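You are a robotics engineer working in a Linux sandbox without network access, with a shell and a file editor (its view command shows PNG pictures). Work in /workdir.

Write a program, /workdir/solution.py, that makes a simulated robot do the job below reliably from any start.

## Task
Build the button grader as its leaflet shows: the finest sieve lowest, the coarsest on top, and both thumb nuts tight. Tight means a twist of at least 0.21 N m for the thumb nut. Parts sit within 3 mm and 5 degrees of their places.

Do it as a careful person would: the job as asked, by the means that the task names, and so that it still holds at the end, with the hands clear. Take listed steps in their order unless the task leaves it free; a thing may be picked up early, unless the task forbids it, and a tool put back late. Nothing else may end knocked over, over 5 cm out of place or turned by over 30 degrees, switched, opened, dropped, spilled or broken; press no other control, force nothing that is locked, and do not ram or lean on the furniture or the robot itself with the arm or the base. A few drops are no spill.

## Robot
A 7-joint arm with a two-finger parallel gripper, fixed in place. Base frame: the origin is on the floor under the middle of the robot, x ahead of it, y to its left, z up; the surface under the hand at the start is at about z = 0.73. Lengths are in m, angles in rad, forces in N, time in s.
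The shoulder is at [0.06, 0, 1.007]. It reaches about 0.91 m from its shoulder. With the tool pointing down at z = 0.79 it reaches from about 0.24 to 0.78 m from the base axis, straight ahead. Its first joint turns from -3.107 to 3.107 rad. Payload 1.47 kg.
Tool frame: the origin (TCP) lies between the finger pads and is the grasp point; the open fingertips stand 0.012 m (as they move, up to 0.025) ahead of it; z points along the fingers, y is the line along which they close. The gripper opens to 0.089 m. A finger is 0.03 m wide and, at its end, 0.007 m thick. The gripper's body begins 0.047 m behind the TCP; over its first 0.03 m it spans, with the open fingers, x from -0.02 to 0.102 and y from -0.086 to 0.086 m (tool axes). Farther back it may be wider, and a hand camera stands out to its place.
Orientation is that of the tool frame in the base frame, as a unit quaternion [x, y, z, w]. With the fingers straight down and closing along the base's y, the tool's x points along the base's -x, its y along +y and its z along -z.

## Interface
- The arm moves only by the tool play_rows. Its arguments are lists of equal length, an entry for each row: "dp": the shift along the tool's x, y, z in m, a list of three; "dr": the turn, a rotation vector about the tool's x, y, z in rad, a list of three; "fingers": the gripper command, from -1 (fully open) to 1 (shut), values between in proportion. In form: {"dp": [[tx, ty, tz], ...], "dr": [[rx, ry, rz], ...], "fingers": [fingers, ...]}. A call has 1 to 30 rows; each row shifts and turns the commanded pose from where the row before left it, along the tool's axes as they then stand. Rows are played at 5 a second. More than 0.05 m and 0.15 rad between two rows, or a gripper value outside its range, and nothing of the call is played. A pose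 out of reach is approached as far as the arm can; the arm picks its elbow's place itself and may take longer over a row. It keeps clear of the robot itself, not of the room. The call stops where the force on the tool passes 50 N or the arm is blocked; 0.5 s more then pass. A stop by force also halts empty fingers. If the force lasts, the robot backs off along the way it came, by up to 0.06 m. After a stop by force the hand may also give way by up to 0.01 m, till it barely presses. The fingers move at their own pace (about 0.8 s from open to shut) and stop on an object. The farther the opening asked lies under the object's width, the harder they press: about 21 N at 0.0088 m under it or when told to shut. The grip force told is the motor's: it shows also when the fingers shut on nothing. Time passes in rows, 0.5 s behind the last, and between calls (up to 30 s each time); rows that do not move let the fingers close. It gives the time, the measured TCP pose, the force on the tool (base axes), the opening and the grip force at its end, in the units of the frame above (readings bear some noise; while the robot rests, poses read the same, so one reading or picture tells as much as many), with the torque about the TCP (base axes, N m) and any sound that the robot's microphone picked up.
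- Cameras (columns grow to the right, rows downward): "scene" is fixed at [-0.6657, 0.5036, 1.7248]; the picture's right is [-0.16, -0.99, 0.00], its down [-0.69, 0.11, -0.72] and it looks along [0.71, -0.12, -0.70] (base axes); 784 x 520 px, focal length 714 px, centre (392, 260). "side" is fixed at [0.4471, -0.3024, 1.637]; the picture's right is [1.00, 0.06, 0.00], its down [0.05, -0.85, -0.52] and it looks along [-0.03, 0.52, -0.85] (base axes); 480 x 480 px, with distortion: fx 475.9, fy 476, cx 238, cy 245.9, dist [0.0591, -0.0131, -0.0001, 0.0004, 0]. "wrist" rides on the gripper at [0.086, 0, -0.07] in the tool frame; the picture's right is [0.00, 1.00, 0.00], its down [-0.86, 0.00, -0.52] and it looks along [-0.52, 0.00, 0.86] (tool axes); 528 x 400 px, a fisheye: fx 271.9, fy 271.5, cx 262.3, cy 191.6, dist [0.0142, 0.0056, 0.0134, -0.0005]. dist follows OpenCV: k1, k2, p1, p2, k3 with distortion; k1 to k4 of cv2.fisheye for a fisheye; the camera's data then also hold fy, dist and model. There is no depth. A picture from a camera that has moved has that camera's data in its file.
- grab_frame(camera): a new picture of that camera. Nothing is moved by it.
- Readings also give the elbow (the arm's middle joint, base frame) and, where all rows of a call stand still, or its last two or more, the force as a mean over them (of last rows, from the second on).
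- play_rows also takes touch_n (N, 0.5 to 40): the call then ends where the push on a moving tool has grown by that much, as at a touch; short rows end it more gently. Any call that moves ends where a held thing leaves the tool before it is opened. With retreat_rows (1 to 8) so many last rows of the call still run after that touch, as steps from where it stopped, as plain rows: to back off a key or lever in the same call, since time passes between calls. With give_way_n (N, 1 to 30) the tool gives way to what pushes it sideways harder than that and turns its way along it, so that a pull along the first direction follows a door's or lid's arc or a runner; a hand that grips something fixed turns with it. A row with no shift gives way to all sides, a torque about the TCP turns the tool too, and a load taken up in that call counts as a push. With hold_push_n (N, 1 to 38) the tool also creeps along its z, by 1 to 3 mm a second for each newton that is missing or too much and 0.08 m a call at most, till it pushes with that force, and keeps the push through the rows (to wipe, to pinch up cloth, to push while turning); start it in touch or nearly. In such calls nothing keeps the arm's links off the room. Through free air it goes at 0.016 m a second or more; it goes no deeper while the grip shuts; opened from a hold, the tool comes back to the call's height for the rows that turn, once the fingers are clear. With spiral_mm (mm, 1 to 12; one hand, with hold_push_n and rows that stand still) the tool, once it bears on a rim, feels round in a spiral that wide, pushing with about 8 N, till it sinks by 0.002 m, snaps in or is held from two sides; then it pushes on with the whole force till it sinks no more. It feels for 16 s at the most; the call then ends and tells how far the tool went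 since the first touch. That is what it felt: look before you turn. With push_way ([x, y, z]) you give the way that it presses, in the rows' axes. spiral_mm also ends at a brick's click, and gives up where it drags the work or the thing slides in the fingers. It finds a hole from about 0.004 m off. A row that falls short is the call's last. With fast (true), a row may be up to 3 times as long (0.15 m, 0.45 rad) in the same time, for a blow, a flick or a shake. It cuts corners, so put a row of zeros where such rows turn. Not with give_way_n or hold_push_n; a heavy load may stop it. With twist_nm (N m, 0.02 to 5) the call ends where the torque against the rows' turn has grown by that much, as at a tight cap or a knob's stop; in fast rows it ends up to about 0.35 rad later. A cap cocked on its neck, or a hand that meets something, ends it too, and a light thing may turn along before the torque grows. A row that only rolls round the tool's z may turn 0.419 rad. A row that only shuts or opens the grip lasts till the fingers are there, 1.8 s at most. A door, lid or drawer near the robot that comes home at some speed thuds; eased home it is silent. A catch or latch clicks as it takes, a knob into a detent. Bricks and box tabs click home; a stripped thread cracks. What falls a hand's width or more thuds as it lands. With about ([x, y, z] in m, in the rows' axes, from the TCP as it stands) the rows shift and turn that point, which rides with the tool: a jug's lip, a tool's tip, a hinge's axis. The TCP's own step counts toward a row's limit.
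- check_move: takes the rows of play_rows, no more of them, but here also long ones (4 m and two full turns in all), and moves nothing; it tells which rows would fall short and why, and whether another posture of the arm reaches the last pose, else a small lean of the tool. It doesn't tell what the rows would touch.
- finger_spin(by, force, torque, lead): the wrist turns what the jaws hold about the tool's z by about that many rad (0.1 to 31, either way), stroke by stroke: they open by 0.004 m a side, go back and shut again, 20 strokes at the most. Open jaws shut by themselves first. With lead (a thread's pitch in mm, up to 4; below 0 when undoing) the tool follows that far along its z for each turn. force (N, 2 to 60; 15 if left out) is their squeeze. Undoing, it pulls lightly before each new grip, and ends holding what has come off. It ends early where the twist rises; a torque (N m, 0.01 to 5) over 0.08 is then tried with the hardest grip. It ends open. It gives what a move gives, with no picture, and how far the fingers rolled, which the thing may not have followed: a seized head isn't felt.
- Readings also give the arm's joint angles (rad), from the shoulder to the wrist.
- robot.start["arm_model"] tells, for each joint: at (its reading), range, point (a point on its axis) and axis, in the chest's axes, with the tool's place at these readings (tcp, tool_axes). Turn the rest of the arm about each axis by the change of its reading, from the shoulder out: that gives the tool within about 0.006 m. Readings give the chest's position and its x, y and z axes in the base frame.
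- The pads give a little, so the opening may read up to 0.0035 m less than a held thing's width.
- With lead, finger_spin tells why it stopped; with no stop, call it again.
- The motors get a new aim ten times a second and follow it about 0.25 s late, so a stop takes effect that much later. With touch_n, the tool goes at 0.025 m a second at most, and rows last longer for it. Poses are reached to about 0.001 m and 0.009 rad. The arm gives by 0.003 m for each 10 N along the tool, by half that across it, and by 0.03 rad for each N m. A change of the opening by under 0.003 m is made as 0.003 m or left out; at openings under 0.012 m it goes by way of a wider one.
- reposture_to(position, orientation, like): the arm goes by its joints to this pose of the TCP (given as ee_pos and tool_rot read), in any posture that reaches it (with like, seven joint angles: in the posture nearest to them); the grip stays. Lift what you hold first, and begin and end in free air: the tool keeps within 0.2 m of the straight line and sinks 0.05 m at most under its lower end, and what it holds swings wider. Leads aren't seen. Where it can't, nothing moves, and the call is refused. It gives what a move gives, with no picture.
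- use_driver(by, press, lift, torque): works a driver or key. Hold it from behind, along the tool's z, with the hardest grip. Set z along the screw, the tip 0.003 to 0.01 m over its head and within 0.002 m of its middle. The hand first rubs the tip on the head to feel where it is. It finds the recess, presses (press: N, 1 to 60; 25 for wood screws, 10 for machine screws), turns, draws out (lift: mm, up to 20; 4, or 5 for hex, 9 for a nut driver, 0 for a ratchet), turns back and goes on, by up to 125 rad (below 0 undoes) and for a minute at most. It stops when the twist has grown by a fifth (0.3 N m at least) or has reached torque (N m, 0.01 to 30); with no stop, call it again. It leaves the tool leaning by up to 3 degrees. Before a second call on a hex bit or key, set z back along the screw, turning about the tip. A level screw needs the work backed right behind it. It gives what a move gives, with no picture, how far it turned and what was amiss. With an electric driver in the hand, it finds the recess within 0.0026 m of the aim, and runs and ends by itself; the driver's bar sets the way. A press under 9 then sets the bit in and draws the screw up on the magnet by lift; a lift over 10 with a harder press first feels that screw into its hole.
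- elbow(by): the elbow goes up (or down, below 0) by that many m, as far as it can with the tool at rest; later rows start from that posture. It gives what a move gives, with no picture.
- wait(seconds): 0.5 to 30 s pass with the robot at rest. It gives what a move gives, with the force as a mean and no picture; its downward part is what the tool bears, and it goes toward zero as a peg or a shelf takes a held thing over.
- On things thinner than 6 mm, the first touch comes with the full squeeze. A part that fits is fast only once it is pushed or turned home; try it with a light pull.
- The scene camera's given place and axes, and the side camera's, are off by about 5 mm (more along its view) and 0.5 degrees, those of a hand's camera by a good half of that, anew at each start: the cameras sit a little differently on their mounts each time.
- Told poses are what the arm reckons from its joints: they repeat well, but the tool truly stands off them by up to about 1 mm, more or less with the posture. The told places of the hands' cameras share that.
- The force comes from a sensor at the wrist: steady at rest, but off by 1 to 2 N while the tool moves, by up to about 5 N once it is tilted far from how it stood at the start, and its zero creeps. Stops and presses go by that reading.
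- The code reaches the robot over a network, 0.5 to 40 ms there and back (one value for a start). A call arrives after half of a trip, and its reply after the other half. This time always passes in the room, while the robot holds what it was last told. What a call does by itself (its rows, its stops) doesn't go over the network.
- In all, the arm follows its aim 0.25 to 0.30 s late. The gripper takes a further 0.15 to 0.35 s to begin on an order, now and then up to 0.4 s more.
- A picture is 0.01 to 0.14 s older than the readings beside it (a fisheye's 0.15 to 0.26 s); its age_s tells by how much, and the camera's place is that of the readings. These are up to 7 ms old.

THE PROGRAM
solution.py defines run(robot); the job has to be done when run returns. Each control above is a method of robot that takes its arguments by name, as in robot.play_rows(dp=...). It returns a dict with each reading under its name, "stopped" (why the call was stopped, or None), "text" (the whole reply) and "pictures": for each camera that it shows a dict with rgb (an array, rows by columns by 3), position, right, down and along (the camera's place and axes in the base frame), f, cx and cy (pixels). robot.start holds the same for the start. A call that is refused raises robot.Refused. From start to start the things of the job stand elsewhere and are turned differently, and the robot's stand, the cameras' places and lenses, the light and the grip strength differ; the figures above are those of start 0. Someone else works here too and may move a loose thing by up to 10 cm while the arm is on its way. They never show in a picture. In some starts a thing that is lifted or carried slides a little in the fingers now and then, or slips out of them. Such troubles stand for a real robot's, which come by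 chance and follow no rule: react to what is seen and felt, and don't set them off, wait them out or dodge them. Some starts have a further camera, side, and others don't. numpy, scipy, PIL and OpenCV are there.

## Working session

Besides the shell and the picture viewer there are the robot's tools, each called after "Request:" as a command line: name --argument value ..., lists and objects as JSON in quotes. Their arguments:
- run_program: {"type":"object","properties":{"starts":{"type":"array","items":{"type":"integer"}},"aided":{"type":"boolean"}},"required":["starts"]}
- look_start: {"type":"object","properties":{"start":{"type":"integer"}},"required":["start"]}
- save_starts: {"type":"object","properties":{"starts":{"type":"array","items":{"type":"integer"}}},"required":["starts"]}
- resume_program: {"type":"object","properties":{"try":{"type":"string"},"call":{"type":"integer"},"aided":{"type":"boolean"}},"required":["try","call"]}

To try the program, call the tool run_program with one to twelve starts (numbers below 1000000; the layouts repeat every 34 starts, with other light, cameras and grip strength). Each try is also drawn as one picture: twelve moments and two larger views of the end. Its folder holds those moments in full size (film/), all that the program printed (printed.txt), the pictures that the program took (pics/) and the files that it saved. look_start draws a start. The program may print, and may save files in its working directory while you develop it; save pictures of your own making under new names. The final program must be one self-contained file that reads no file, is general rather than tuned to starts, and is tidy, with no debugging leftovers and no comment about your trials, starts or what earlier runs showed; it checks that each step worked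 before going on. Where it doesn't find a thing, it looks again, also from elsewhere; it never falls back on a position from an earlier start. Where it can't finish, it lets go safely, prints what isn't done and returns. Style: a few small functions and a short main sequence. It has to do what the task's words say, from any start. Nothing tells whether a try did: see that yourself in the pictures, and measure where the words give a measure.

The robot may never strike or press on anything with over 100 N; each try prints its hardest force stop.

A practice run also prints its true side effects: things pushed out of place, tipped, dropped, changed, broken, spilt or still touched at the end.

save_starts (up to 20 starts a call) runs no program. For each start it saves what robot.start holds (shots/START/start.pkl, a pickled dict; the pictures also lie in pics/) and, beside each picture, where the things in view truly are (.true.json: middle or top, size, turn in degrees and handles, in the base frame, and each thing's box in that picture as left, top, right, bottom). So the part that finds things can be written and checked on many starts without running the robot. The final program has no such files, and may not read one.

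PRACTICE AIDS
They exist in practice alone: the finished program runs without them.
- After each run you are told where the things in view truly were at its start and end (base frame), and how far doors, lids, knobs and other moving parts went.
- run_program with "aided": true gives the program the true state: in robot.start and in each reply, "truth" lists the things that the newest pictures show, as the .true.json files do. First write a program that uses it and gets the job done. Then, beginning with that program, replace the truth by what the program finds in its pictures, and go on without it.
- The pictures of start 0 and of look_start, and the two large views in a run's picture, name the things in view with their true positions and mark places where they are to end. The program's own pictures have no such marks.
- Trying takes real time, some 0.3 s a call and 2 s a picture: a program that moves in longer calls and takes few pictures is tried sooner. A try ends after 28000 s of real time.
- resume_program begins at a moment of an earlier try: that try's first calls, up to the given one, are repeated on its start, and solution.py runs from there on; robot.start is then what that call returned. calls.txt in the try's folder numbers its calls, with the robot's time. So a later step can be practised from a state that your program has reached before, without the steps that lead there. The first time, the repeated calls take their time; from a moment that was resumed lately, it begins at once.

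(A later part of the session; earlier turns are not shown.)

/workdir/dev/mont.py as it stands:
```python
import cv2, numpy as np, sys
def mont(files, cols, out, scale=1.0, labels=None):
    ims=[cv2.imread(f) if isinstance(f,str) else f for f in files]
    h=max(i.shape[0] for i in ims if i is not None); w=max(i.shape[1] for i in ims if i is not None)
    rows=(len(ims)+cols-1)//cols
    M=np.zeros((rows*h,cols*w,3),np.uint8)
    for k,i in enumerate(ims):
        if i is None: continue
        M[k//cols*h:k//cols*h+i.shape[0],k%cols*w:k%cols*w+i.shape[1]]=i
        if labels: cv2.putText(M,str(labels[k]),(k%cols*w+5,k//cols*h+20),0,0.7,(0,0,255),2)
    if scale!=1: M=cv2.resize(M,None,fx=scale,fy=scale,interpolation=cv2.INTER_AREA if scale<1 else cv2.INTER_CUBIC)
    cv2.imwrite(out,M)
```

View /workdir/dev/a.png

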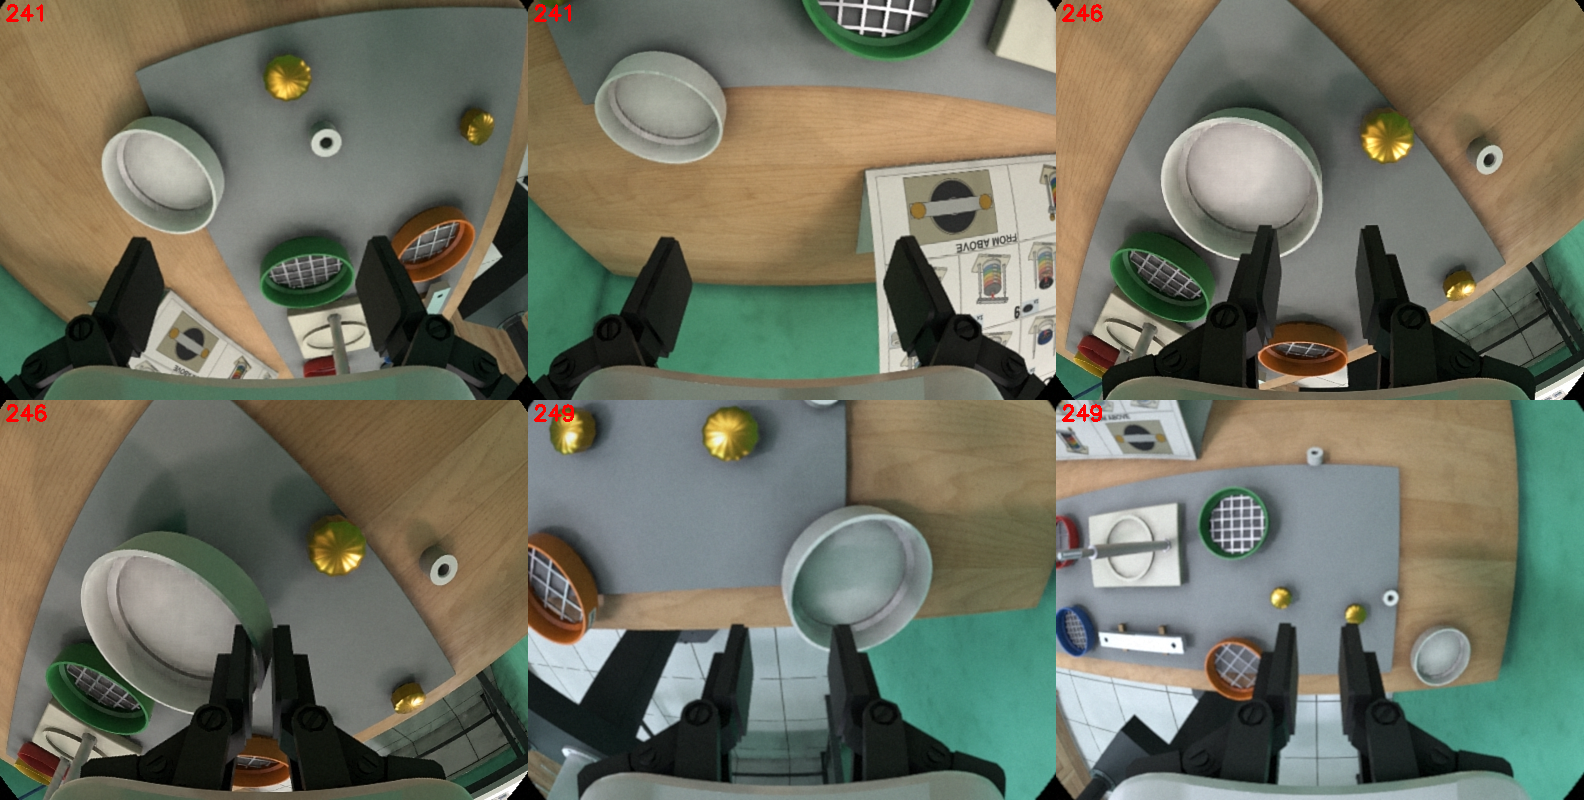

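Request:
run_program --starts '[2006,2008,2011,2015,2017,2020,2025,2028,2030,2032,2036,2039]'

```text
start 2006: the program ran to its end; ended at 1189 s after 469 calls; force stops 0; side effects: none; picture: runs/052_start2006/film.png
truly, at the start (base frame, m): catch pan middle [0.709, 0.206, 0.753], turned 129.0 degrees; blue sieve middle [0.112, 0.385, 0.753], turned -42.0 degrees; green sieve middle [0.537, 0.276, 0.753], turned -45.0 degrees; yellow sieve middle [0.18, 0.633, 0.753], turned -45.0 degrees; orange sieve middle [0.375, 0.15, 0.753], turned -41.0 degrees; red sieve middle [0.276, 0.537, 0.753], turned -45.0 degrees; sieve cover middle [0.025, 0.532, 0.753], turned 173.0 degrees; clamp bar middle [0.279, 0.279, 0.758], turned -45.0 degrees; spacer collar middle [0.526, 0.11, 0.747], turned -31.0 degrees; spacer collar middle [0.577, 0.187, 0.747], turned -44.0 degrees; thumb nut middle [0.629, 0.112, 0.749], turned -105.0 degrees; thumb nut middle [0.58, -0.05, 0.74], turned 28.0 degrees; grader base middle [0.389, 0.389, 0.846], turned -45.0 degrees; grader board middle [0.354, 0.354, 0.74], turned -45.0 degrees
truly, at the end (base frame, m): catch pan middle [0.389, 0.389, 0.769], turned 68.0 degrees; blue sieve middle [0.389, 0.389, 0.79], turned -45.0 degrees; green sieve middle [0.39, 0.389, 0.811], turned -45.0 degrees; yellow sieve middle [0.389, 0.389, 0.832], turned -45.0 degrees; orange sieve middle [0.39, 0.39, 0.853], turned -45.0 degrees; red sieve middle [0.389, 0.389, 0.874], turned -45.0 degrees; sieve cover middle [0.389, 0.389, 0.895], turned 127.0 degrees; clamp bar middle [0.389, 0.388, 0.917], turned -45.0 degrees; spacer collar middle [0.336, 0.441, 0.932], turned 15.0 degrees; spacer collar middle [0.441,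 0.336, 0.932], turned -12.0 degrees; thumb nut middle [0.337, 0.441, 0.95], turned -80.0 degrees; thumb nut middle [0.441, 0.336, 0.95], turned 97.0 degrees; grader base middle [0.389, 0.389, 0.846], turned -45.0 degrees; grader board middle [0.354, 0.354, 0.74], turned -45.0 degrees; button grader leaflet middle [0.61, 0.544, 0.863], turned -34.0 degrees
catch pan: in place
blue sieve: in place
green sieve: in place
yellow sieve: in place
orange sieve: in place
red sieve: in place
cover: the fingers didn't get it
cover: in place
clamp bar: in place
right collar: in place
left collar: in place
right thumb nut: in place
left thumb nut: in place

start 2008: the program ran to its end; ended at 1138 s after 423 calls; force stops 0; side effects: none; picture: runs/052_start2008/film.png
truly, at the start (base frame, m): catch pan middle [0.832, 0.256, 0.752], turned -106.0 degrees; blue sieve middle [0.229, 0.423, 0.753], turned -122.0 degrees; green sieve middle [0.643, 0.311, 0.753], turned -45.0 degrees; yellow sieve middle [0.286, 0.668, 0.753], turned -45.0 degrees; orange sieve middle [0.503, 0.178, 0.753], turned -126.0 degrees; red sieve middle [0.382, 0.573, 0.753], turned -45.0 degrees; sieve cover middle [0.127, 0.566, 0.753], turned 3.0 degrees; clamp bar middle [0.385, 0.315, 0.758], turned -45.0 degrees; spacer collar middle [0.665, 0.011, 0.747], turned -21.0 degrees; spacer collar middle [0.604, 0.211, 0.747], turned -146.0 degrees; thumb nut middle [0.563, 0.106, 0.749], turned 147.0 degrees; thumb nut middle [0.786, 0.154, 0.749], turned 114.0 degrees
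truly, at the end (base frame, m): catch pan middle [0.496, 0.424, 0.769], turned -107.0 degrees; blue sieve middle [0.496, 0.424, 0.79], turned -44.0 degrees; green sieve middle [0.495, 0.423, 0.811], turned -44.0 degrees; yellow sieve middle [0.495, 0.424, 0.832], turned -45.0 degrees; orange sieve middle [0.495, 0.425, 0.853], turned -46.0 degrees; red sieve middle [0.495, 0.425, 0.874], turned -45.0 degrees; sieve cover middle [0.495, 0.425, 0.895], turned -40.0 degrees; clamp bar middle [0.495, 0.425, 0.917], turned -45.0 degrees; spacer collar middle [0.548, 0.372, 0.932], turned 9.0 degrees; spacer collar middle [0.443, 0.477, 0.932], turned -118.0 degrees; thumb nut middle [0.443, 0.477, 0.95], turned 157.0 degrees; thumb nut middle [0.547, 0.372, 0.95], turned 110.0 degrees; grader base middle [0.495, 0.424, 0.846], turned -45.0 degrees; grader board middle [0.46, 0.389, 0.74], turned -45.0 degrees; button grader leaflet middle [0.72, 0.589, 0.863], turned -40.0 degrees
catch pan: in place
blue sieve: in place
green sieve: in place
yellow sieve: in place
orange sieve: in place
red sieve: in place
cover: in place
clamp bar: in place
right collar: in place
left collar: in place
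right thumb nut: in place
left thumb nut: in place

start 2011: the program ran to its end; ended at 1298 s after 461 calls; force stops 0; side effects: none; picture: runs/052_start2011/film.png
truly, at the start (base frame, m): catch pan middle [0.576, -0.396, 0.753], turned 15.0 degrees; blue sieve middle [0.35, 0.12, 0.753], turned 82.0 degrees; green sieve middle [0.525, -0.235, 0.753], turned -90.0 degrees; yellow sieve middle [0.525, 0.27, 0.753], turned -90.0 degrees; orange sieve middle [0.364, -0.244, 0.753], turned -169.0 degrees; red sieve middle [0.525, 0.135, 0.753], turned -90.0 degrees; sieve cover middle [0.38, 0.27, 0.753], turned -90.0 degrees; clamp bar middle [0.345, -0.05, 0.758], turned -90.0 degrees; spacer collar middle [0.377, -0.455, 0.747], turned -150.0 degrees; spacer collar middle [0.469, -0.493, 0.738], turned -154.0 degrees; thumb nut middle [0.31, -0.457, 0.749], turned 92.0 degrees; thumb nut middle [0.427, -0.393, 0.749], turned -175.0 degrees; grader board middle [0.45, -0.05, 0.74], turned -90.0 degrees; grader base middle [0.5, -0.05, 0.846], turned -90.0 degrees
truly, at the end (base frame, m): catch pan middle [0.501, -0.049, 0.769], turned 135.0 degrees; blue sieve middle [0.5, -0.049, 0.79], turned -90.0 degrees; green sieve middle [0.501, -0.049, 0.811], turned -89.0 degrees; yellow sieve middle [0.5, -0.05, 0.832], turned -90.0 degrees; orange sieve middle [0.5, -0.05, 0.853], turned -90.0 degrees; red sieve middle [0.5, -0.049, 0.874], turned -90.0 degrees; sieve cover middle [0.5, -0.049, 0.895], turned -135.0 degrees; clamp bar middle [0.501, -0.05, 0.917], turned -90.0 degrees; spacer collar middle [0.5, -0.124, 0.932], turned -91.0 degrees; spacer collar middle [0.501, 0.024, 0.932], turned -74.0 degrees; thumb nut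 middle [0.5, -0.124, 0.95], turned 114.0 degrees; thumb nut middle [0.5, 0.024, 0.95], turned -153.0 degrees; grader base middle [0.5, -0.05, 0.846], turned -90.0 degrees; grader board middle [0.45, -0.05, 0.74], turned -90.0 degrees; button grader leaflet middle [0.779, -0.029, 0.863], turned -74.0 degrees
catch pan: in place
blue sieve: in place
green sieve: in place
yellow sieve: in place
orange sieve: in place
red sieve: in place
cover: in place
clamp bar: in place
right collar: in place
left collar: in place
right thumb nut: in place
left thumb nut: in place

start 2015: the program ran to its end; ended at 1197 s after 466 calls; force stops 0; side effects: none; picture: runs/052_start2015/film.png
truly, at the start (base frame, m): catch pan middle [0.704, 0.188, 0.753], turned 108.0 degrees; blue sieve middle [0.144, 0.433, 0.753], turned 56.0 degrees; green sieve middle [0.537, 0.276, 0.753], turned -45.0 degrees; yellow sieve middle [0.18, 0.633, 0.753], turned -45.0 degrees; orange sieve middle [0.464, 0.185, 0.753], turned -44.0 degrees; red sieve middle [0.276, 0.537, 0.753], turned -45.0 degrees; sieve cover middle [0.027, 0.509, 0.753], turned 64.0 degrees; clamp bar middle [0.279, 0.279, 0.758], turned -45.0 degrees; spacer collar middle [0.409, 0.08, 0.747], turned -45.0 degrees; spacer collar middle [0.626, 0.299, 0.747], turned -15.0 degrees; thumb nut middle [0.558, -0.05, 0.742], turned 119.0 degrees; thumb nut middle [0.455, 0.052, 0.749], turned 155.0 degrees
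truly, at the end (base frame, m): catch pan middle [0.389, 0.389, 0.769], turned 48.0 degrees; blue sieve middle [0.389, 0.389, 0.79], turned -45.0 degrees; green sieve middle [0.39, 0.389, 0.811], turned -45.0 degrees; yellow sieve middle [0.389, 0.389, 0.832], turned -45.0 degrees; orange sieve middle [0.389, 0.389, 0.853], turned -45.0 degrees; red sieve middle [0.389, 0.389, 0.874], turned -45.0 degrees; sieve cover middle [0.389, 0.389, 0.895], turned 19.0 degrees; clamp bar middle [0.389, 0.389, 0.917], turned -46.0 degrees; spacer collar middle [0.337, 0.441, 0.932], turned 16.0 degrees; spacer collar middle [0.441, 0.336, 0.932], turned 4.0 degrees; thumb nut middle [0.441, 0.336, 0.95], turned 140.0 degrees; thumb nut middle [0.337, 0.441, 0.95], turned -170.0 degrees; grader base middle [0.389, 0.389, 0.846], turned -45.0 degrees; grader board middle [0.354, 0.354, 0.74], turned -45.0 degrees; button grader leaflet middle [0.526, 0.624, 0.863], turned -46.0 degrees
catch pan: in place
blue sieve: in place
green sieve: the fingers didn't get it
green sieve: in place
yellow sieve: in place
orange sieve: in place
red sieve: in place
cover: in place
clamp bar: in place
right collar: in place
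left collar: in place
right thumb nut: in place
left thumb nut: in place

start 2017: the program ran to its end; ended at 1305 s after 545 calls; force stops 0; side effects: none; picture: runs/052_start2017/film.png
truly, at the start (base frame, m): catch pan middle [0.69, -0.056, 0.752], turned -43.0 degrees; blue sieve middle [0.302, 0.408, 0.753], turned 141.0 degrees; green sieve middle [0.679, 0.276, 0.753], turned -45.0 degrees; yellow sieve middle [0.322, 0.633, 0.753], turned -45.0 degrees; orange sieve middle [0.517, 0.128, 0.753], turned 5.0 degrees; red sieve middle [0.417, 0.537, 0.753], turned -45.0 degrees; sieve cover middle [0.183, 0.548, 0.753], turned 62.0 degrees; clamp bar middle [0.421, 0.279, 0.758], turned -45.0 degrees; spacer collar middle [0.759, 0.045, 0.747], turned 17.0 degrees; spacer collar middle [0.826, 0.264, 0.742], turned -162.0 degrees; thumb nut middle [0.649, 0.156, 0.749], turned 52.0 degrees; thumb nut middle [0.706, 0.063, 0.749], turned 118.0 degrees
truly, at the end (base frame, m): catch pan middle [0.531, 0.389, 0.769], turned 47.0 degrees; blue sieve middle [0.531, 0.389, 0.79], turned -46.0 degrees; green sieve middle [0.531, 0.389, 0.811], turned -45.0 degrees; yellow sieve middle [0.531, 0.389, 0.832], turned -45.0 degrees; orange sieve middle [0.53, 0.389, 0.853], turned -45.0 degrees; red sieve middle [0.53, 0.389, 0.874], turned -45.0 degrees; sieve cover middle [0.53, 0.389, 0.895], turned 29.0 degrees; clamp bar middle [0.53, 0.389, 0.917], turned -45.0 degrees; spacer collar middle [0.582, 0.336, 0.932], turned 46.0 degrees; spacer collar middle [0.478, 0.441, 0.932], turned 142.0 degrees; thumb nut middle [0.478, 0.441, 0.95], turned 112.0 degrees; thumb nut middle [0.583, 0.337, 0.95], turned 143.0 degrees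; grader base middle [0.53, 0.389, 0.846], turned -45.0 degrees; grader board middle [0.495, 0.354, 0.74], turned -45.0 degrees; button grader leaflet middle [0.666, 0.626, 0.863], turned -56.0 degrees
catch pan: in place
blue sieve: in place
green sieve: in place
yellow sieve: in place
orange sieve: in place
red sieve: in place
cover: in place
clamp bar: in place
right collar: in place
left collar: in place
right thumb nut: stopped in row 12: the held thing left the tool; the commanded pose is now the measured one
right thumb nut: in place
left thumb nut: stopped in row 15: the held thing left the tool; the commanded pose is now the measured one
left thumb nut: in place

start 2020: the program ran to its end; ended at 1196 s after 473 calls; force stops 0; side effects: none; picture: runs/052_start2020/film.png
truly, at the start (base frame, m): catch pan middle [0.704, 0.11, 0.753], turned -45.0 degrees; blue sieve middle [0.198, 0.314, 0.753], turned 122.0 degrees; green sieve middle [0.608, 0.205, 0.753], turned -45.0 degrees; yellow sieve middle [0.251, 0.562, 0.753], turned -45.0 degrees; orange sieve middle [0.465, 0.076, 0.753], turned -40.0 degrees; red sieve middle [0.346, 0.467, 0.753], turned -45.0 degrees; sieve cover middle [0.148, 0.46, 0.753], turned -45.0 degrees; clamp bar middle [0.35, 0.209, 0.758], turned -45.0 degrees; spacer collar middle [0.685, -0.083, 0.741], turned -127.0 degrees; spacer collar middle [0.574, -0.085, 0.747], turned 115.0 degrees; thumb nut middle [0.734, -0.035, 0.74], turned 95.0 degrees; thumb nut middle [0.577, -0.021, 0.749], turned -46.0 degrees; grader board middle [0.424, 0.283, 0.74], turned -45.0 degrees; grader base middle [0.46, 0.318, 0.846], turned -45.0 degrees
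truly, at the end (base frame, m): catch pan middle [0.46, 0.318, 0.769], turned 74.0 degrees; blue sieve middle [0.461, 0.318, 0.79], turned -45.0 degrees; green sieve middle [0.46, 0.318, 0.811], turned -45.0 degrees; yellow sieve middle [0.46, 0.319, 0.832], turned -45.0 degrees; orange sieve middle [0.46, 0.318, 0.853], turned -45.0 degrees; red sieve middle [0.46, 0.319, 0.874], turned -45.0 degrees; sieve cover middle [0.46, 0.318, 0.895], turned -75.0 degrees; clamp bar middle [0.46, 0.318, 0.917], turned -45.0 degrees; spacer collar middle [0.407, 0.37, 0.932], turned -42.0 degrees; spacer collar middle [0.512, 0.266, 0.932], turned 146.0 degrees; thumb nut middle [0.512, 0.266, 0.95], turned 147.0 degrees; thumb nut middle [0.407, 0.37, 0.95], turned -24.0 degrees; grader base middle [0.46, 0.318, 0.846], turned -45.0 degrees; grader board middle [0.424, 0.283, 0.74], turned -45.0 degrees; button grader leaflet middle [0.589, 0.535, 0.863], turned -40.0 degrees
catch pan: in place
blue sieve: in place
green sieve: in place
yellow sieve: in place
orange sieve: in place
red sieve: in place
cover: in place
clamp bar: in place
right collar: in place
left collar: in place
right thumb nut: in place
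left thumb nut: in place

start 2025: the program ran to its end; ended at 1209 s after 485 calls; force stops 0; side effects: none; picture: runs/052_start2025/film.png
truly, at the start (base frame, m): catch pan middle [0.5, -0.383, 0.751], turned 101.0 degrees; blue sieve middle [0.338, 0.256, 0.753], turned -114.0 degrees; green sieve middle [0.553, -0.155, 0.753], turned -2.0 degrees; yellow sieve middle [0.525, 0.37, 0.753], turned -90.0 degrees; orange sieve middle [0.337, -0.138, 0.753], turned 87.0 degrees; red sieve middle [0.525, 0.235, 0.753], turned -90.0 degrees; sieve cover middle [0.388, 0.419, 0.753], turned 142.0 degrees; clamp bar middle [0.345, 0.05, 0.758], turned -90.0 degrees; spacer collar middle [0.406, -0.393, 0.741], turned 3.0 degrees; spacer collar middle [0.414, -0.35, 0.747], turned -178.0 degrees; thumb nut middle [0.321, -0.262, 0.749], turned -179.0 degrees; thumb nut middle [0.316, -0.33, 0.749], turned -29.0 degrees; grader base middle [0.5, 0.05, 0.846], turned -90.0 degrees; grader board middle [0.45, 0.05, 0.74], turned -90.0 degrees
truly, at the end (base frame, m): catch pan middle [0.5, 0.05, 0.769], turned -156.0 degrees; blue sieve middle [0.5, 0.05, 0.79], turned -90.0 degrees; green sieve middle [0.5, 0.049, 0.811], turned -90.0 degrees; yellow sieve middle [0.5, 0.05, 0.832], turned -90.0 degrees; orange sieve middle [0.5, 0.05, 0.853], turned -89.0 degrees; red sieve middle [0.5, 0.051, 0.874], turned -90.0 degrees; sieve cover middle [0.5, 0.051, 0.895], turned 98.0 degrees; clamp bar middle [0.5, 0.051, 0.917], turned -90.0 degrees; spacer collar middle [0.5, -0.023, 0.932], turned 139.0 degrees; spacer collar middle [0.499, 0.124, 0.932], turned -122.0 degrees; thumb nut middle [0.5, 0.124, 0.95], turned -144.0 degrees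; thumb nut middle [0.5, -0.024, 0.95], turned -9.0 degrees; grader base middle [0.5, 0.05, 0.846], turned -90.0 degrees; grader board middle [0.45, 0.05, 0.74], turned -90.0 degrees; button grader leaflet middle [0.739, -0.045, 0.863], turned -88.0 degrees
catch pan: in place
blue sieve: in place
green sieve: in place
yellow sieve: in place
orange sieve: in place
red sieve: in place
cover: in place
clamp bar: in place
right collar: in place
left collar: in place
right thumb nut: in place
left thumb nut: in place

start 2028: the program ran to its end; ended at 1573 s after 638 calls; force stops 0; side effects: none; picture: runs/052_start2028/film.png
truly, at the start (base frame, m): catch pan middle [0.695, 0.25, 0.752], turned 61.0 degrees; blue sieve middle [0.135, 0.409, 0.753], turned -34.0 degrees; green sieve middle [0.537, 0.276, 0.753], turned -45.0 degrees; yellow sieve middle [0.18, 0.633, 0.753], turned -45.0 degrees; orange sieve middle [0.39, 0.168, 0.753], turned -139.0 degrees; red sieve middle [0.276, 0.537, 0.753], turned -45.0 degrees; sieve cover middle [0.028, 0.525, 0.753], turned 104.0 degrees; clamp bar middle [0.279, 0.279, 0.758], turned -45.0 degrees; spacer collar middle [0.598, 0.008, 0.747], turned 89.0 degrees; spacer collar middle [0.491, 0.08, 0.747], turned 9.0 degrees; thumb nut middle [0.676, 0.057, 0.744], turned -132.0 degrees; thumb nut middle [0.542, 0.142, 0.749], turned 152.0 degrees
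truly, at the end (base frame, m): catch pan middle [0.388, 0.388, 0.769], turned 61.0 degrees; blue sieve middle [0.388, 0.389, 0.79], turned -45.0 degrees; green sieve middle [0.388, 0.388, 0.811], turned -45.0 degrees; yellow sieve middle [0.388, 0.387, 0.832], turned -45.0 degrees; orange sieve middle [0.388, 0.388, 0.853], turned -44.0 degrees; red sieve middle [0.388, 0.388, 0.874], turned -44.0 degrees; sieve cover middle [0.388, 0.388, 0.895], turned 60.0 degrees; clamp bar middle [0.388, 0.388, 0.917], turned -45.0 degrees; spacer collar middle [0.44, 0.336, 0.932], turned 137.0 degrees; spacer collar middle [0.336, 0.44, 0.932], turned 61.0 degrees; thumb nut middle [0.335, 0.44, 0.95], turned 161.0 degrees; thumb nut middle [0.44, 0.336, 0.95], turned 146.0 degrees; grader base middle [0.388, 0.388, 0.846], turned -45.0 degrees; grader board middle [0.354, 0.354, 0.74], turned -45.0 degrees; button grader leaflet middle [0.589, 0.579, 0.863], turned -46.0 degrees
catch pan: it isn't where it was seen; looking again
catch pan: in place
blue sieve: in place
green sieve: in place
yellow sieve: in place
orange sieve: in place
red sieve: in place
cover: in place
clamp bar: in place
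right collar: in place
left collar: in place
right thumb nut: stopped in row 17: the held thing left the tool; the commanded pose is now the measured one
right thumb nut: in place
left thumb nut: stopped in row 14: the held thing left the tool; the commanded pose is now the measured one
left thumb nut: stopped in row 7: the held thing left the tool; the commanded pose is now the measured one
left thumb nut: in place

start 2030: the program ran to its end; ended at 1337 s after 546 calls; force stops 0; side effects: none; picture: runs/052_start2030/film.png
truly, at the start (base frame, m): catch pan middle [0.849, 0.159, 0.753], turned 76.0 degrees; blue sieve middle [0.315, 0.435, 0.753], turned -45.0 degrees; green sieve middle [0.679, 0.276, 0.753], turned -45.0 degrees; yellow sieve middle [0.322, 0.633, 0.753], turned -45.0 degrees; orange sieve middle [0.561, 0.174, 0.753], turned -61.0 degrees; red sieve middle [0.417, 0.537, 0.753], turned -45.0 degrees; sieve cover middle [0.195, 0.571, 0.753], turned -47.0 degrees; clamp bar middle [0.421, 0.279, 0.758], turned -45.0 degrees; spacer collar middle [0.635, 0.006, 0.747], turned 115.0 degrees; spacer collar middle [0.779, 0.013, 0.741], turned 49.0 degrees; thumb nut middle [0.739, -0.014, 0.741], turned 148.0 degrees; thumb nut middle [0.795, 0.062, 0.749], turned 141.0 degrees; grader base middle [0.53, 0.389, 0.846], turned -45.0 degrees; grader board middle [0.495, 0.354, 0.74], turned -45.0 degrees
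truly, at the end (base frame, m): catch pan middle [0.531, 0.389, 0.769], turned 76.0 degrees; blue sieve middle [0.531, 0.388, 0.79], turned -45.0 degrees; green sieve middle [0.531, 0.389, 0.811], turned -45.0 degrees; yellow sieve middle [0.531, 0.389, 0.832], turned -45.0 degrees; orange sieve middle [0.532, 0.389, 0.853], turned -45.0 degrees; red sieve middle [0.53, 0.389, 0.874], turned -44.0 degrees; sieve cover middle [0.53, 0.389, 0.895], turned -76.0 degrees; clamp bar middle [0.53, 0.389, 0.917], turned -45.0 degrees; spacer collar middle [0.478, 0.441, 0.932], turned 145.0 degrees; spacer collar middle [0.583, 0.337, 0.932], turned -162.0 degrees; thumb nut middle [0.478, 0.441, 0.95], turned -162.0 degrees; thumb nut middle [0.583, 0.336, 0.95], turned 134.0 degrees; grader base middle [0.53, 0.389, 0.846], turned -45.0 degrees; grader board middle [0.495, 0.354, 0.74], turned -45.0 degrees; button grader leaflet middle [0.645, 0.645, 0.863], turned -44.0 degrees
catch pan: in place
blue sieve: in place
green sieve: in place
yellow sieve: in place
orange sieve: in place
red sieve: in place
cover: in place
clamp bar: in place
right collar: in place
left collar: in place
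right thumb nut: it has moved
right thumb nut: in place
left thumb nut: stopped in row 5: the held thing left the tool; the commanded pose is now the measured one
left thumb nut: in place

start 2032: the program ran to its end; ended at 1348 s after 534 calls; force stops 0; side effects: none; picture: runs/052_start2032/film.png
truly, at the start (base frame, m): catch pan middle [0.791, 0.059, 0.753], turned 16.0 degrees; blue sieve middle [0.276, 0.301, 0.753], turned -44.0 degrees; green sieve middle [0.643, 0.17, 0.753], turned -45.0 degrees; yellow sieve middle [0.286, 0.527, 0.753], turned -45.0 degrees; orange sieve middle [0.498, 0.035, 0.753], turned -79.0 degrees; red sieve middle [0.382, 0.431, 0.753], turned -45.0 degrees; sieve cover middle [0.154, 0.453, 0.753], turned -143.0 degrees; clamp bar middle [0.385, 0.173, 0.758], turned -45.0 degrees; spacer collar middle [0.759, -0.073, 0.738], turned -16.0 degrees; spacer collar middle [0.672, -0.17, 0.738], turned -161.0 degrees; thumb nut middle [0.639, -0.037, 0.749], turned -89.0 degrees; thumb nut middle [0.735, -0.13, 0.74], turned 60.0 degrees
truly, at the end (base frame, m): catch pan middle [0.495, 0.284, 0.769], turned 1.0 degrees; blue sieve middle [0.496, 0.283, 0.79], turned -46.0 degrees; green sieve middle [0.495, 0.283, 0.811], turned -45.0 degrees; yellow sieve middle [0.495, 0.283, 0.832], turned -45.0 degrees; orange sieve middle [0.496, 0.283, 0.853], turned -45.0 degrees; red sieve middle [0.496, 0.283, 0.874], turned -45.0 degrees; sieve cover middle [0.496, 0.283, 0.895], turned 172.0 degrees; clamp bar middle [0.495, 0.283, 0.917], turned -45.0 degrees; spacer collar middle [0.547, 0.23, 0.932], turned 42.0 degrees; spacer collar middle [0.443, 0.335, 0.932], turned -69.0 degrees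; thumb nut middle [0.547, 0.23, 0.95], turned -84.0 degrees; thumb nut middle [0.443, 0.335, 0.95], turned 125.0 degrees; grader base middle [0.495, 0.283, 0.846], turned -45.0 degrees; grader board middle [0.46, 0.247, 0.74], turned -45.0 degrees; button grader leaflet middle [0.684, 0.479, 0.863], turned -55.0 degrees
catch pan: in place
blue sieve: in place
green sieve: it has moved
green sieve: in place
yellow sieve: in place
orange sieve: in place
red sieve: in place
cover: in place
clamp bar: in place
right collar: in place
left collar: in place
right thumb nut: in place
left thumb nut: in place

start 2036: the program ran to its end; ended at 1243 s after 494 calls; force stops 0; side effects: none; picture: runs/052_start2036/film.png
truly, at the start (base frame, m): catch pan middle [0.848, 0.1, 0.753], turned -31.0 degrees; blue sieve middle [0.313, 0.383, 0.753], turned 126.0 degrees; green sieve middle [0.714, 0.24, 0.753], turned -45.0 degrees; yellow sieve middle [0.357, 0.598, 0.753], turned -45.0 degrees; orange sieve middle [0.583, 0.093, 0.753], turned -125.0 degrees; red sieve middle [0.453, 0.502, 0.753], turned -45.0 degrees; sieve cover middle [0.182, 0.474, 0.753], turned 135.0 degrees; clamp bar middle [0.456, 0.244, 0.758], turned -45.0 degrees; spacer collar middle [0.861, 0.211, 0.747], turned -128.0 degrees; spacer collar middle [0.683, 0.161, 0.747], turned -156.0 degrees; thumb nut middle [0.711, 0.116, 0.749], turned 168.0 degrees; thumb nut middle [0.645, -0.004, 0.749], turned 64.0 degrees; grader base middle [0.566, 0.354, 0.846], turned -45.0 degrees; grader board middle [0.53, 0.318, 0.74], turned -45.0 degrees
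truly, at the end (base frame, m): catch pan middle [0.566, 0.354, 0.769], turned -19.0 degrees; blue sieve middle [0.566, 0.354, 0.79], turned -45.0 degrees; green sieve middle [0.566, 0.353, 0.811], turned -44.0 degrees; yellow sieve middle [0.566, 0.354, 0.832], turned -45.0 degrees; orange sieve middle [0.566, 0.354, 0.853], turned -45.0 degrees; red sieve middle [0.565, 0.354, 0.874], turned -45.0 degrees; sieve cover middle [0.566, 0.353, 0.895], turned 91.0 degrees; clamp bar middle [0.566, 0.353, 0.917], turned -45.0 degrees; spacer collar middle [0.617, 0.301, 0.932], turned -82.0 degrees; spacer collar middle [0.513, 0.406, 0.932], turned -87.0 degrees; thumb nut middle [0.513, 0.406, 0.95], turned 179.0 degrees; thumb nut middle [0.618, 0.301, 0.95], turned 67.0 degrees; grader base middle [0.566, 0.353, 0.846], turned -45.0 degrees; grader board middle [0.53, 0.318, 0.74], turned -45.0 degrees; button grader leaflet middle [0.768, 0.493, 0.863], turned -43.0 degrees
catch pan: in place
blue sieve: in place
green sieve: in place
yellow sieve: in place
orange sieve: in place
red sieve: in place
cover: in place
clamp bar: in place
right collar: in place
left collar: in place
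right thumb nut: in place
left thumb nut: in place

start 2039: the program ran to its end; ended at 1214 s after 469 calls; force stops 0; side effects: none; picture: runs/052_start2039/film.png
truly, at the start (base frame, m): catch pan middle [0.839, 0.187, 0.753], turned 145.0 degrees; blue sieve middle [0.278, 0.414, 0.753], turned -154.0 degrees; green sieve middle [0.679, 0.276, 0.753], turned -45.0 degrees; yellow sieve middle [0.322, 0.633, 0.753], turned -45.0 degrees; orange sieve middle [0.543, 0.153, 0.753], turned -24.0 degrees; red sieve middle [0.417, 0.537, 0.753], turned -45.0 degrees; sieve cover middle [0.172, 0.503, 0.753], turned -36.0 degrees; clamp bar middle [0.421, 0.279, 0.758], turned -45.0 degrees; spacer collar middle [0.61, 0.081, 0.747], turned -149.0 degrees; spacer collar middle [0.731, -0.003, 0.747], turned 99.0 degrees; thumb nut middle [0.762, 0.246, 0.749], turned -132.0 degrees; thumb nut middle [0.726, 0.095, 0.749], turned 116.0 degrees
truly, at the end (base frame, m): catch pan middle [0.531, 0.389, 0.769], turned -169.0 degrees; blue sieve middle [0.531, 0.389, 0.79], turned -44.0 degrees; green sieve middle [0.531, 0.39, 0.811], turned -46.0 degrees; yellow sieve middle [0.531, 0.389, 0.832], turned -45.0 degrees; orange sieve middle [0.53, 0.388, 0.853], turned -46.0 degrees; red sieve middle [0.531, 0.389, 0.874], turned -45.0 degrees; sieve cover middle [0.531, 0.389, 0.895], turned -67.0 degrees; clamp bar middle [0.53, 0.389, 0.917], turned -45.0 degrees; spacer collar middle [0.478, 0.441, 0.932], turned -122.0 degrees; spacer collar middle [0.582, 0.336, 0.932], turned 129.0 degrees; thumb nut middle [0.478, 0.441, 0.95], turned -126.0 degrees; thumb nut middle [0.582, 0.336, 0.95], turned 117.0 degrees; grader base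 middle [0.53, 0.389, 0.846], turned -45.0 degrees; grader board middle [0.495, 0.354, 0.74], turned -45.0 degrees; button grader leaflet middle [0.676, 0.616, 0.863], turned -52.0 degrees
catch pan: in place
blue sieve: in place
green sieve: it has moved
green sieve: in place
yellow sieve: in place
orange sieve: in place
red sieve: in place
cover: in place
clamp bar: in place
right collar: in place
left collar: in place
right thumb nut: in place
left thumb nut: in place
```

View /workdir/runs/052_start2028/film.png

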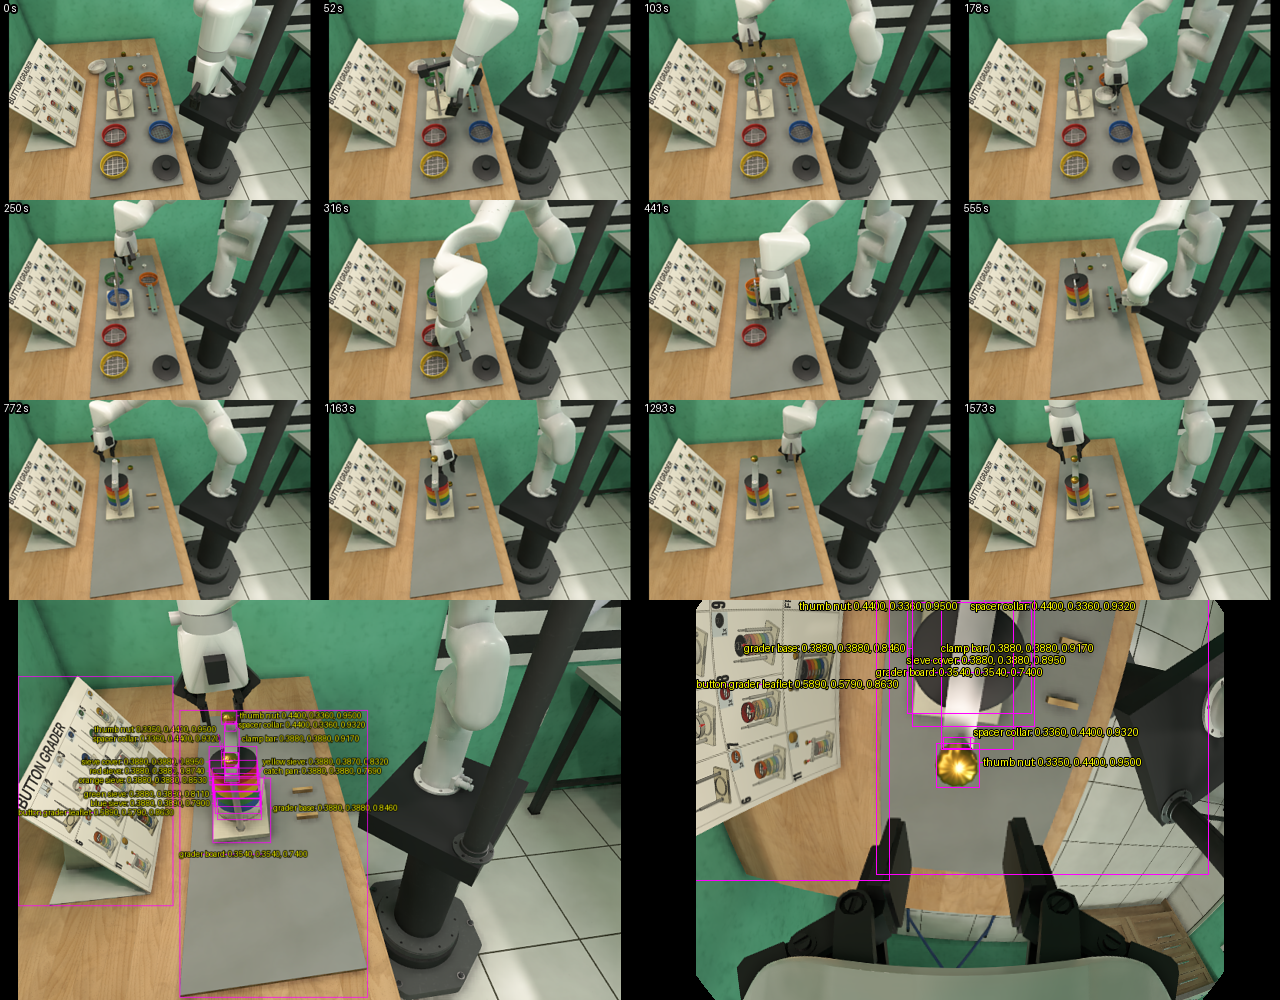

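```bash
cd /workdir/runs; head -c 600 052_start2028/calls.txt; echo; for s in 2017 2028 2030; do echo == $s; grep -n -B7 -A1 "left the tool" 052_start$s/calls.txt | cut -c1-200; done | head -70; grep -l "left the tool\|slipped" 0[2345]*/printed.txt | while read f; do echo $f $(grep "left the tool\|slipped" $f | cut -d: -f1 | tr '\n' ','); done | grep -v "^04[0-9]"
```

```text
1 1.4 s play_rows
2 4.4 s play_rows
3 7.4 s play_rows
4 7.4 s grab_frame
5 9.3 s play_rows
6 9.3 s grab_frame
7 25.7 s check_move
8 30.1 s play_rows
9 30.1 s grab_frame
10 31.6 s reposture_to
11 31.6 s check_move
12 34.3 s play_rows
13 34.3 s grab_frame
14 34.4 s check_move
15 37.7 s play_rows
16 37.7 s grab_frame
17 37.8 s check_move
18 40.5 s play_rows
19 40.5 s grab_frame
20 40.5 s check_move
21 44.7 s play_rows
22 44.7 s grab_frame
23 46.2 s reposture_to
24 46.2 s check_move
25 49.2 s play_rows
26 49.2 s grab_frame
27 49.2 s check_move
28 51.5 s play_rows
29 51.5 s grab_frame
30 83.1 s rep
== 2017
== 2028
== 2030
026_start60/printed.txt orange sieve,
031_start112/printed.txt red sieve,
031_start117/printed.txt yellow sieve,
031_start135/printed.txt blue sieve,right thumb nut,right thumb nut,
036_start225/printed.txt right thumb nut,
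036_start230/printed.txt red sieve,
038_start1000/printed.txt yellow sieve,
038_start1006/printed.txt right collar,right collar,left collar,
051_start241/printed.txt yellow sieve,
051_start244/printed.txt left thumb nut,
052_start2017/printed.txt right thumb nut,left thumb nut,
052_start2028/printed.txt right thumb nut,left thumb nut,left thumb nut,
052_start2030/printed.txt left thumb nut,
```

```bash
cd /workdir/dev; python -c "
from mont import mont
import glob,os
a=sorted(glob.glob('/workdir/runs/052_start2017/pics/*wrist.png'))[-36:]
mont(a,6,'a.png',scale=0.55,labels=[os.path.basename(x)[:3] for x in a])
"
```

```text
(no output)
```

View /workdir/dev/a.png

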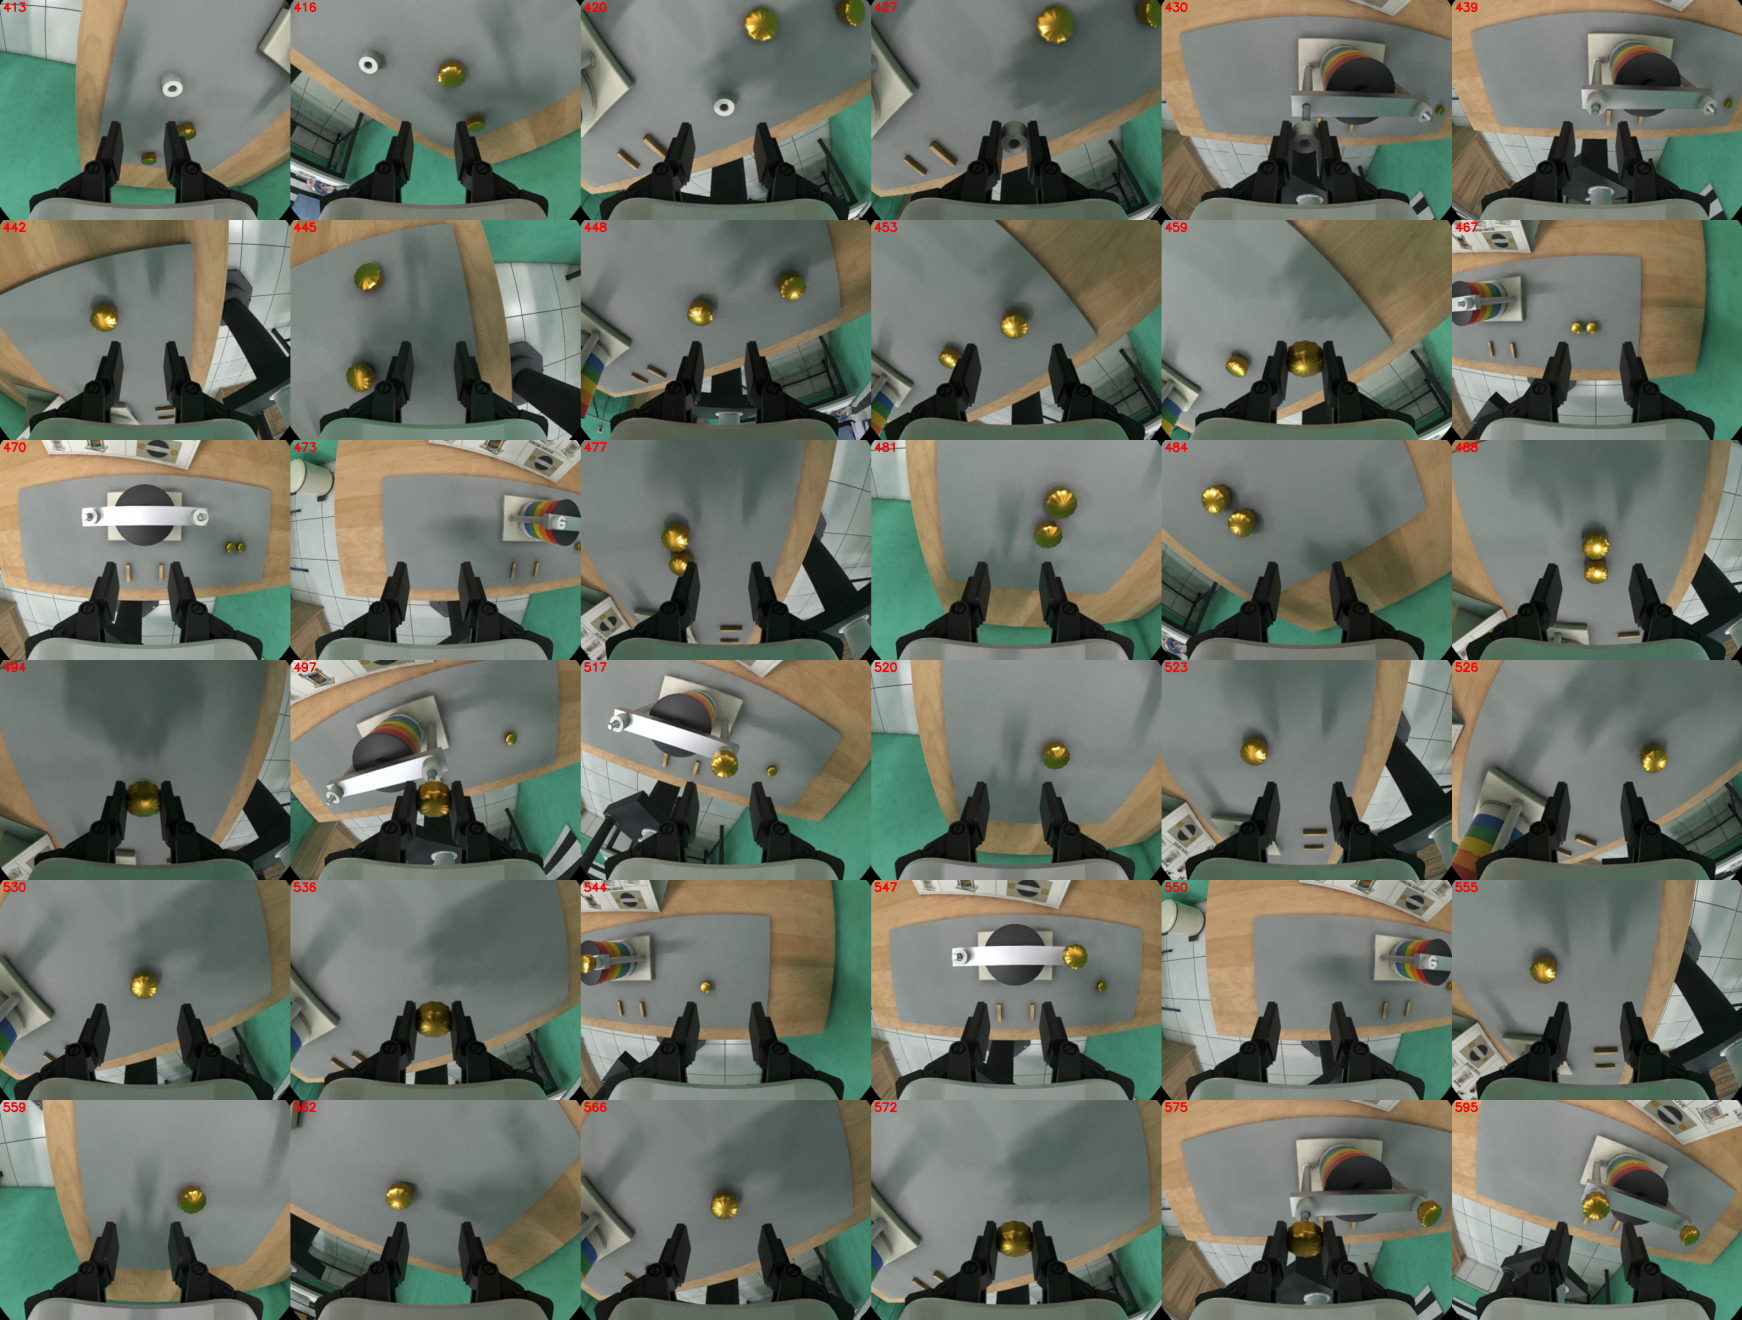

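```bash
cd /workdir/runs; for f in 051*/log.txt 036*/log.txt; do echo -n "${f%/*}: "; grep "measure_grip.*thumb nut\|close_on.*thumb nut" $f | sed 's/  */ /g; s/\[ /[/g' | sed -E 's/.*(close_on|measure_grip).*part-in-hand \[([^]]*)\].* w ([0-9.]+).*/\1 \2 \3/' | awk '{printf "%s z%s w%s | ", substr($1,1,1), $4, $5}'; echo; done | cut -c1-230
```

```text
051_start240: c z19.5 w29.6 | m z18.5 w29.6 | m z18.5 w29.6 | c z19. w29.2 | m z18.5 w29.2 | m z18.4 w29.2 | 
051_start241: c z19. w29.6 | m z18.8 w29.6 | m z19.1 w29.6 | c z19.5 w30.0 | m z20.1 w30.0 | m z20.8 w30.0 | 
051_start243: c z20. w30.0 | m z21.1 w30.0 | m z21.6 w30.0 | c z19.4 w29.6 | m z20.2 w29.6 | m z19.6 w29.2 | m z22.3 w28.8 | 
051_start244: c z19.1 w30.0 | m z18.4 w30.0 | m z19.1 w30.0 | c z19.7 w30.0 | m z20.3 w30.0 | c z19.1 w30.0 | m z19.3 w30.0 | m z20.1 w30.0 | 
051_start246: c z18.9 w29.5 | m z18.8 w29.5 | m z18.9 w29.5 | c z19.4 w29.3 | c z18.9 w29.5 | m z19.8 w29.5 | m z18.9 w29.5 | 
051_start249: c z19.3 w30.0 | m z18.5 w30.0 | m z18.2 w30.0 | c z19.1 w29.6 | m z18.8 w29.6 | m z18.8 w29.6 | 
036_start131: c z19. w29.6 | m z19.3 w29.6 | m z19.3 w29.6 | c z18.1 w30.0 | m z20.5 w30.0 | m z20.1 w30.0 | 
036_start223: c z19.1 w29.3 | m z19.3 w29.3 | m z19.3 w29.3 | c z19. w29.3 | m z19.5 w29.3 | m z19.2 w29.3 | 
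036_start224: c z19.2 w29.3 | m z20. w29.3 | m z19.1 w29.3 | c z19.6 w29.5 | m z20.2 w29.5 | m z19.5 w29.5 | 
036_start225: c z19.6 w30.1 | m z19.9 w30.1 | c z19.4 w30.1 | m z19.6 w30.1 | m z20.1 w30.1 | c z18.8 w29.1 | m z19.5 w29.1 | m z21. w29.1 | 
036_start230: c z19.4 w30.1 | m z19.7 w30.1 | m z19.3 w30.1 | c z20.7 w30.1 | m z19.6 w30.1 | c z19.8 w30.1 | m z21.9 w30.1 | c z19.2 w30.1 | m z19.2 w30.1 | m z20.6 w30.1 | 
036_start245: c z19.3 w29.3 | m z19.6 w29.3 | m z20.3 w29.3 | c z18.9 w29.5 | m z19.3 w29.5 | m z19.5 w29.5 | 
036_start255: c z20.6 w28.9 | m z19.2 w28.9 | m z19. w28.9 | c z19.3 w29.1 | m z19.1 w29.1 | m z19. w29.1 | 
036_start777777: c z19.7 w29.6 | m z20.3 w29.6 | m z20.1 w29.6 | c z19.7 w30.0 | m z21. w30.0 | m z20.9 w30.0 | 
```

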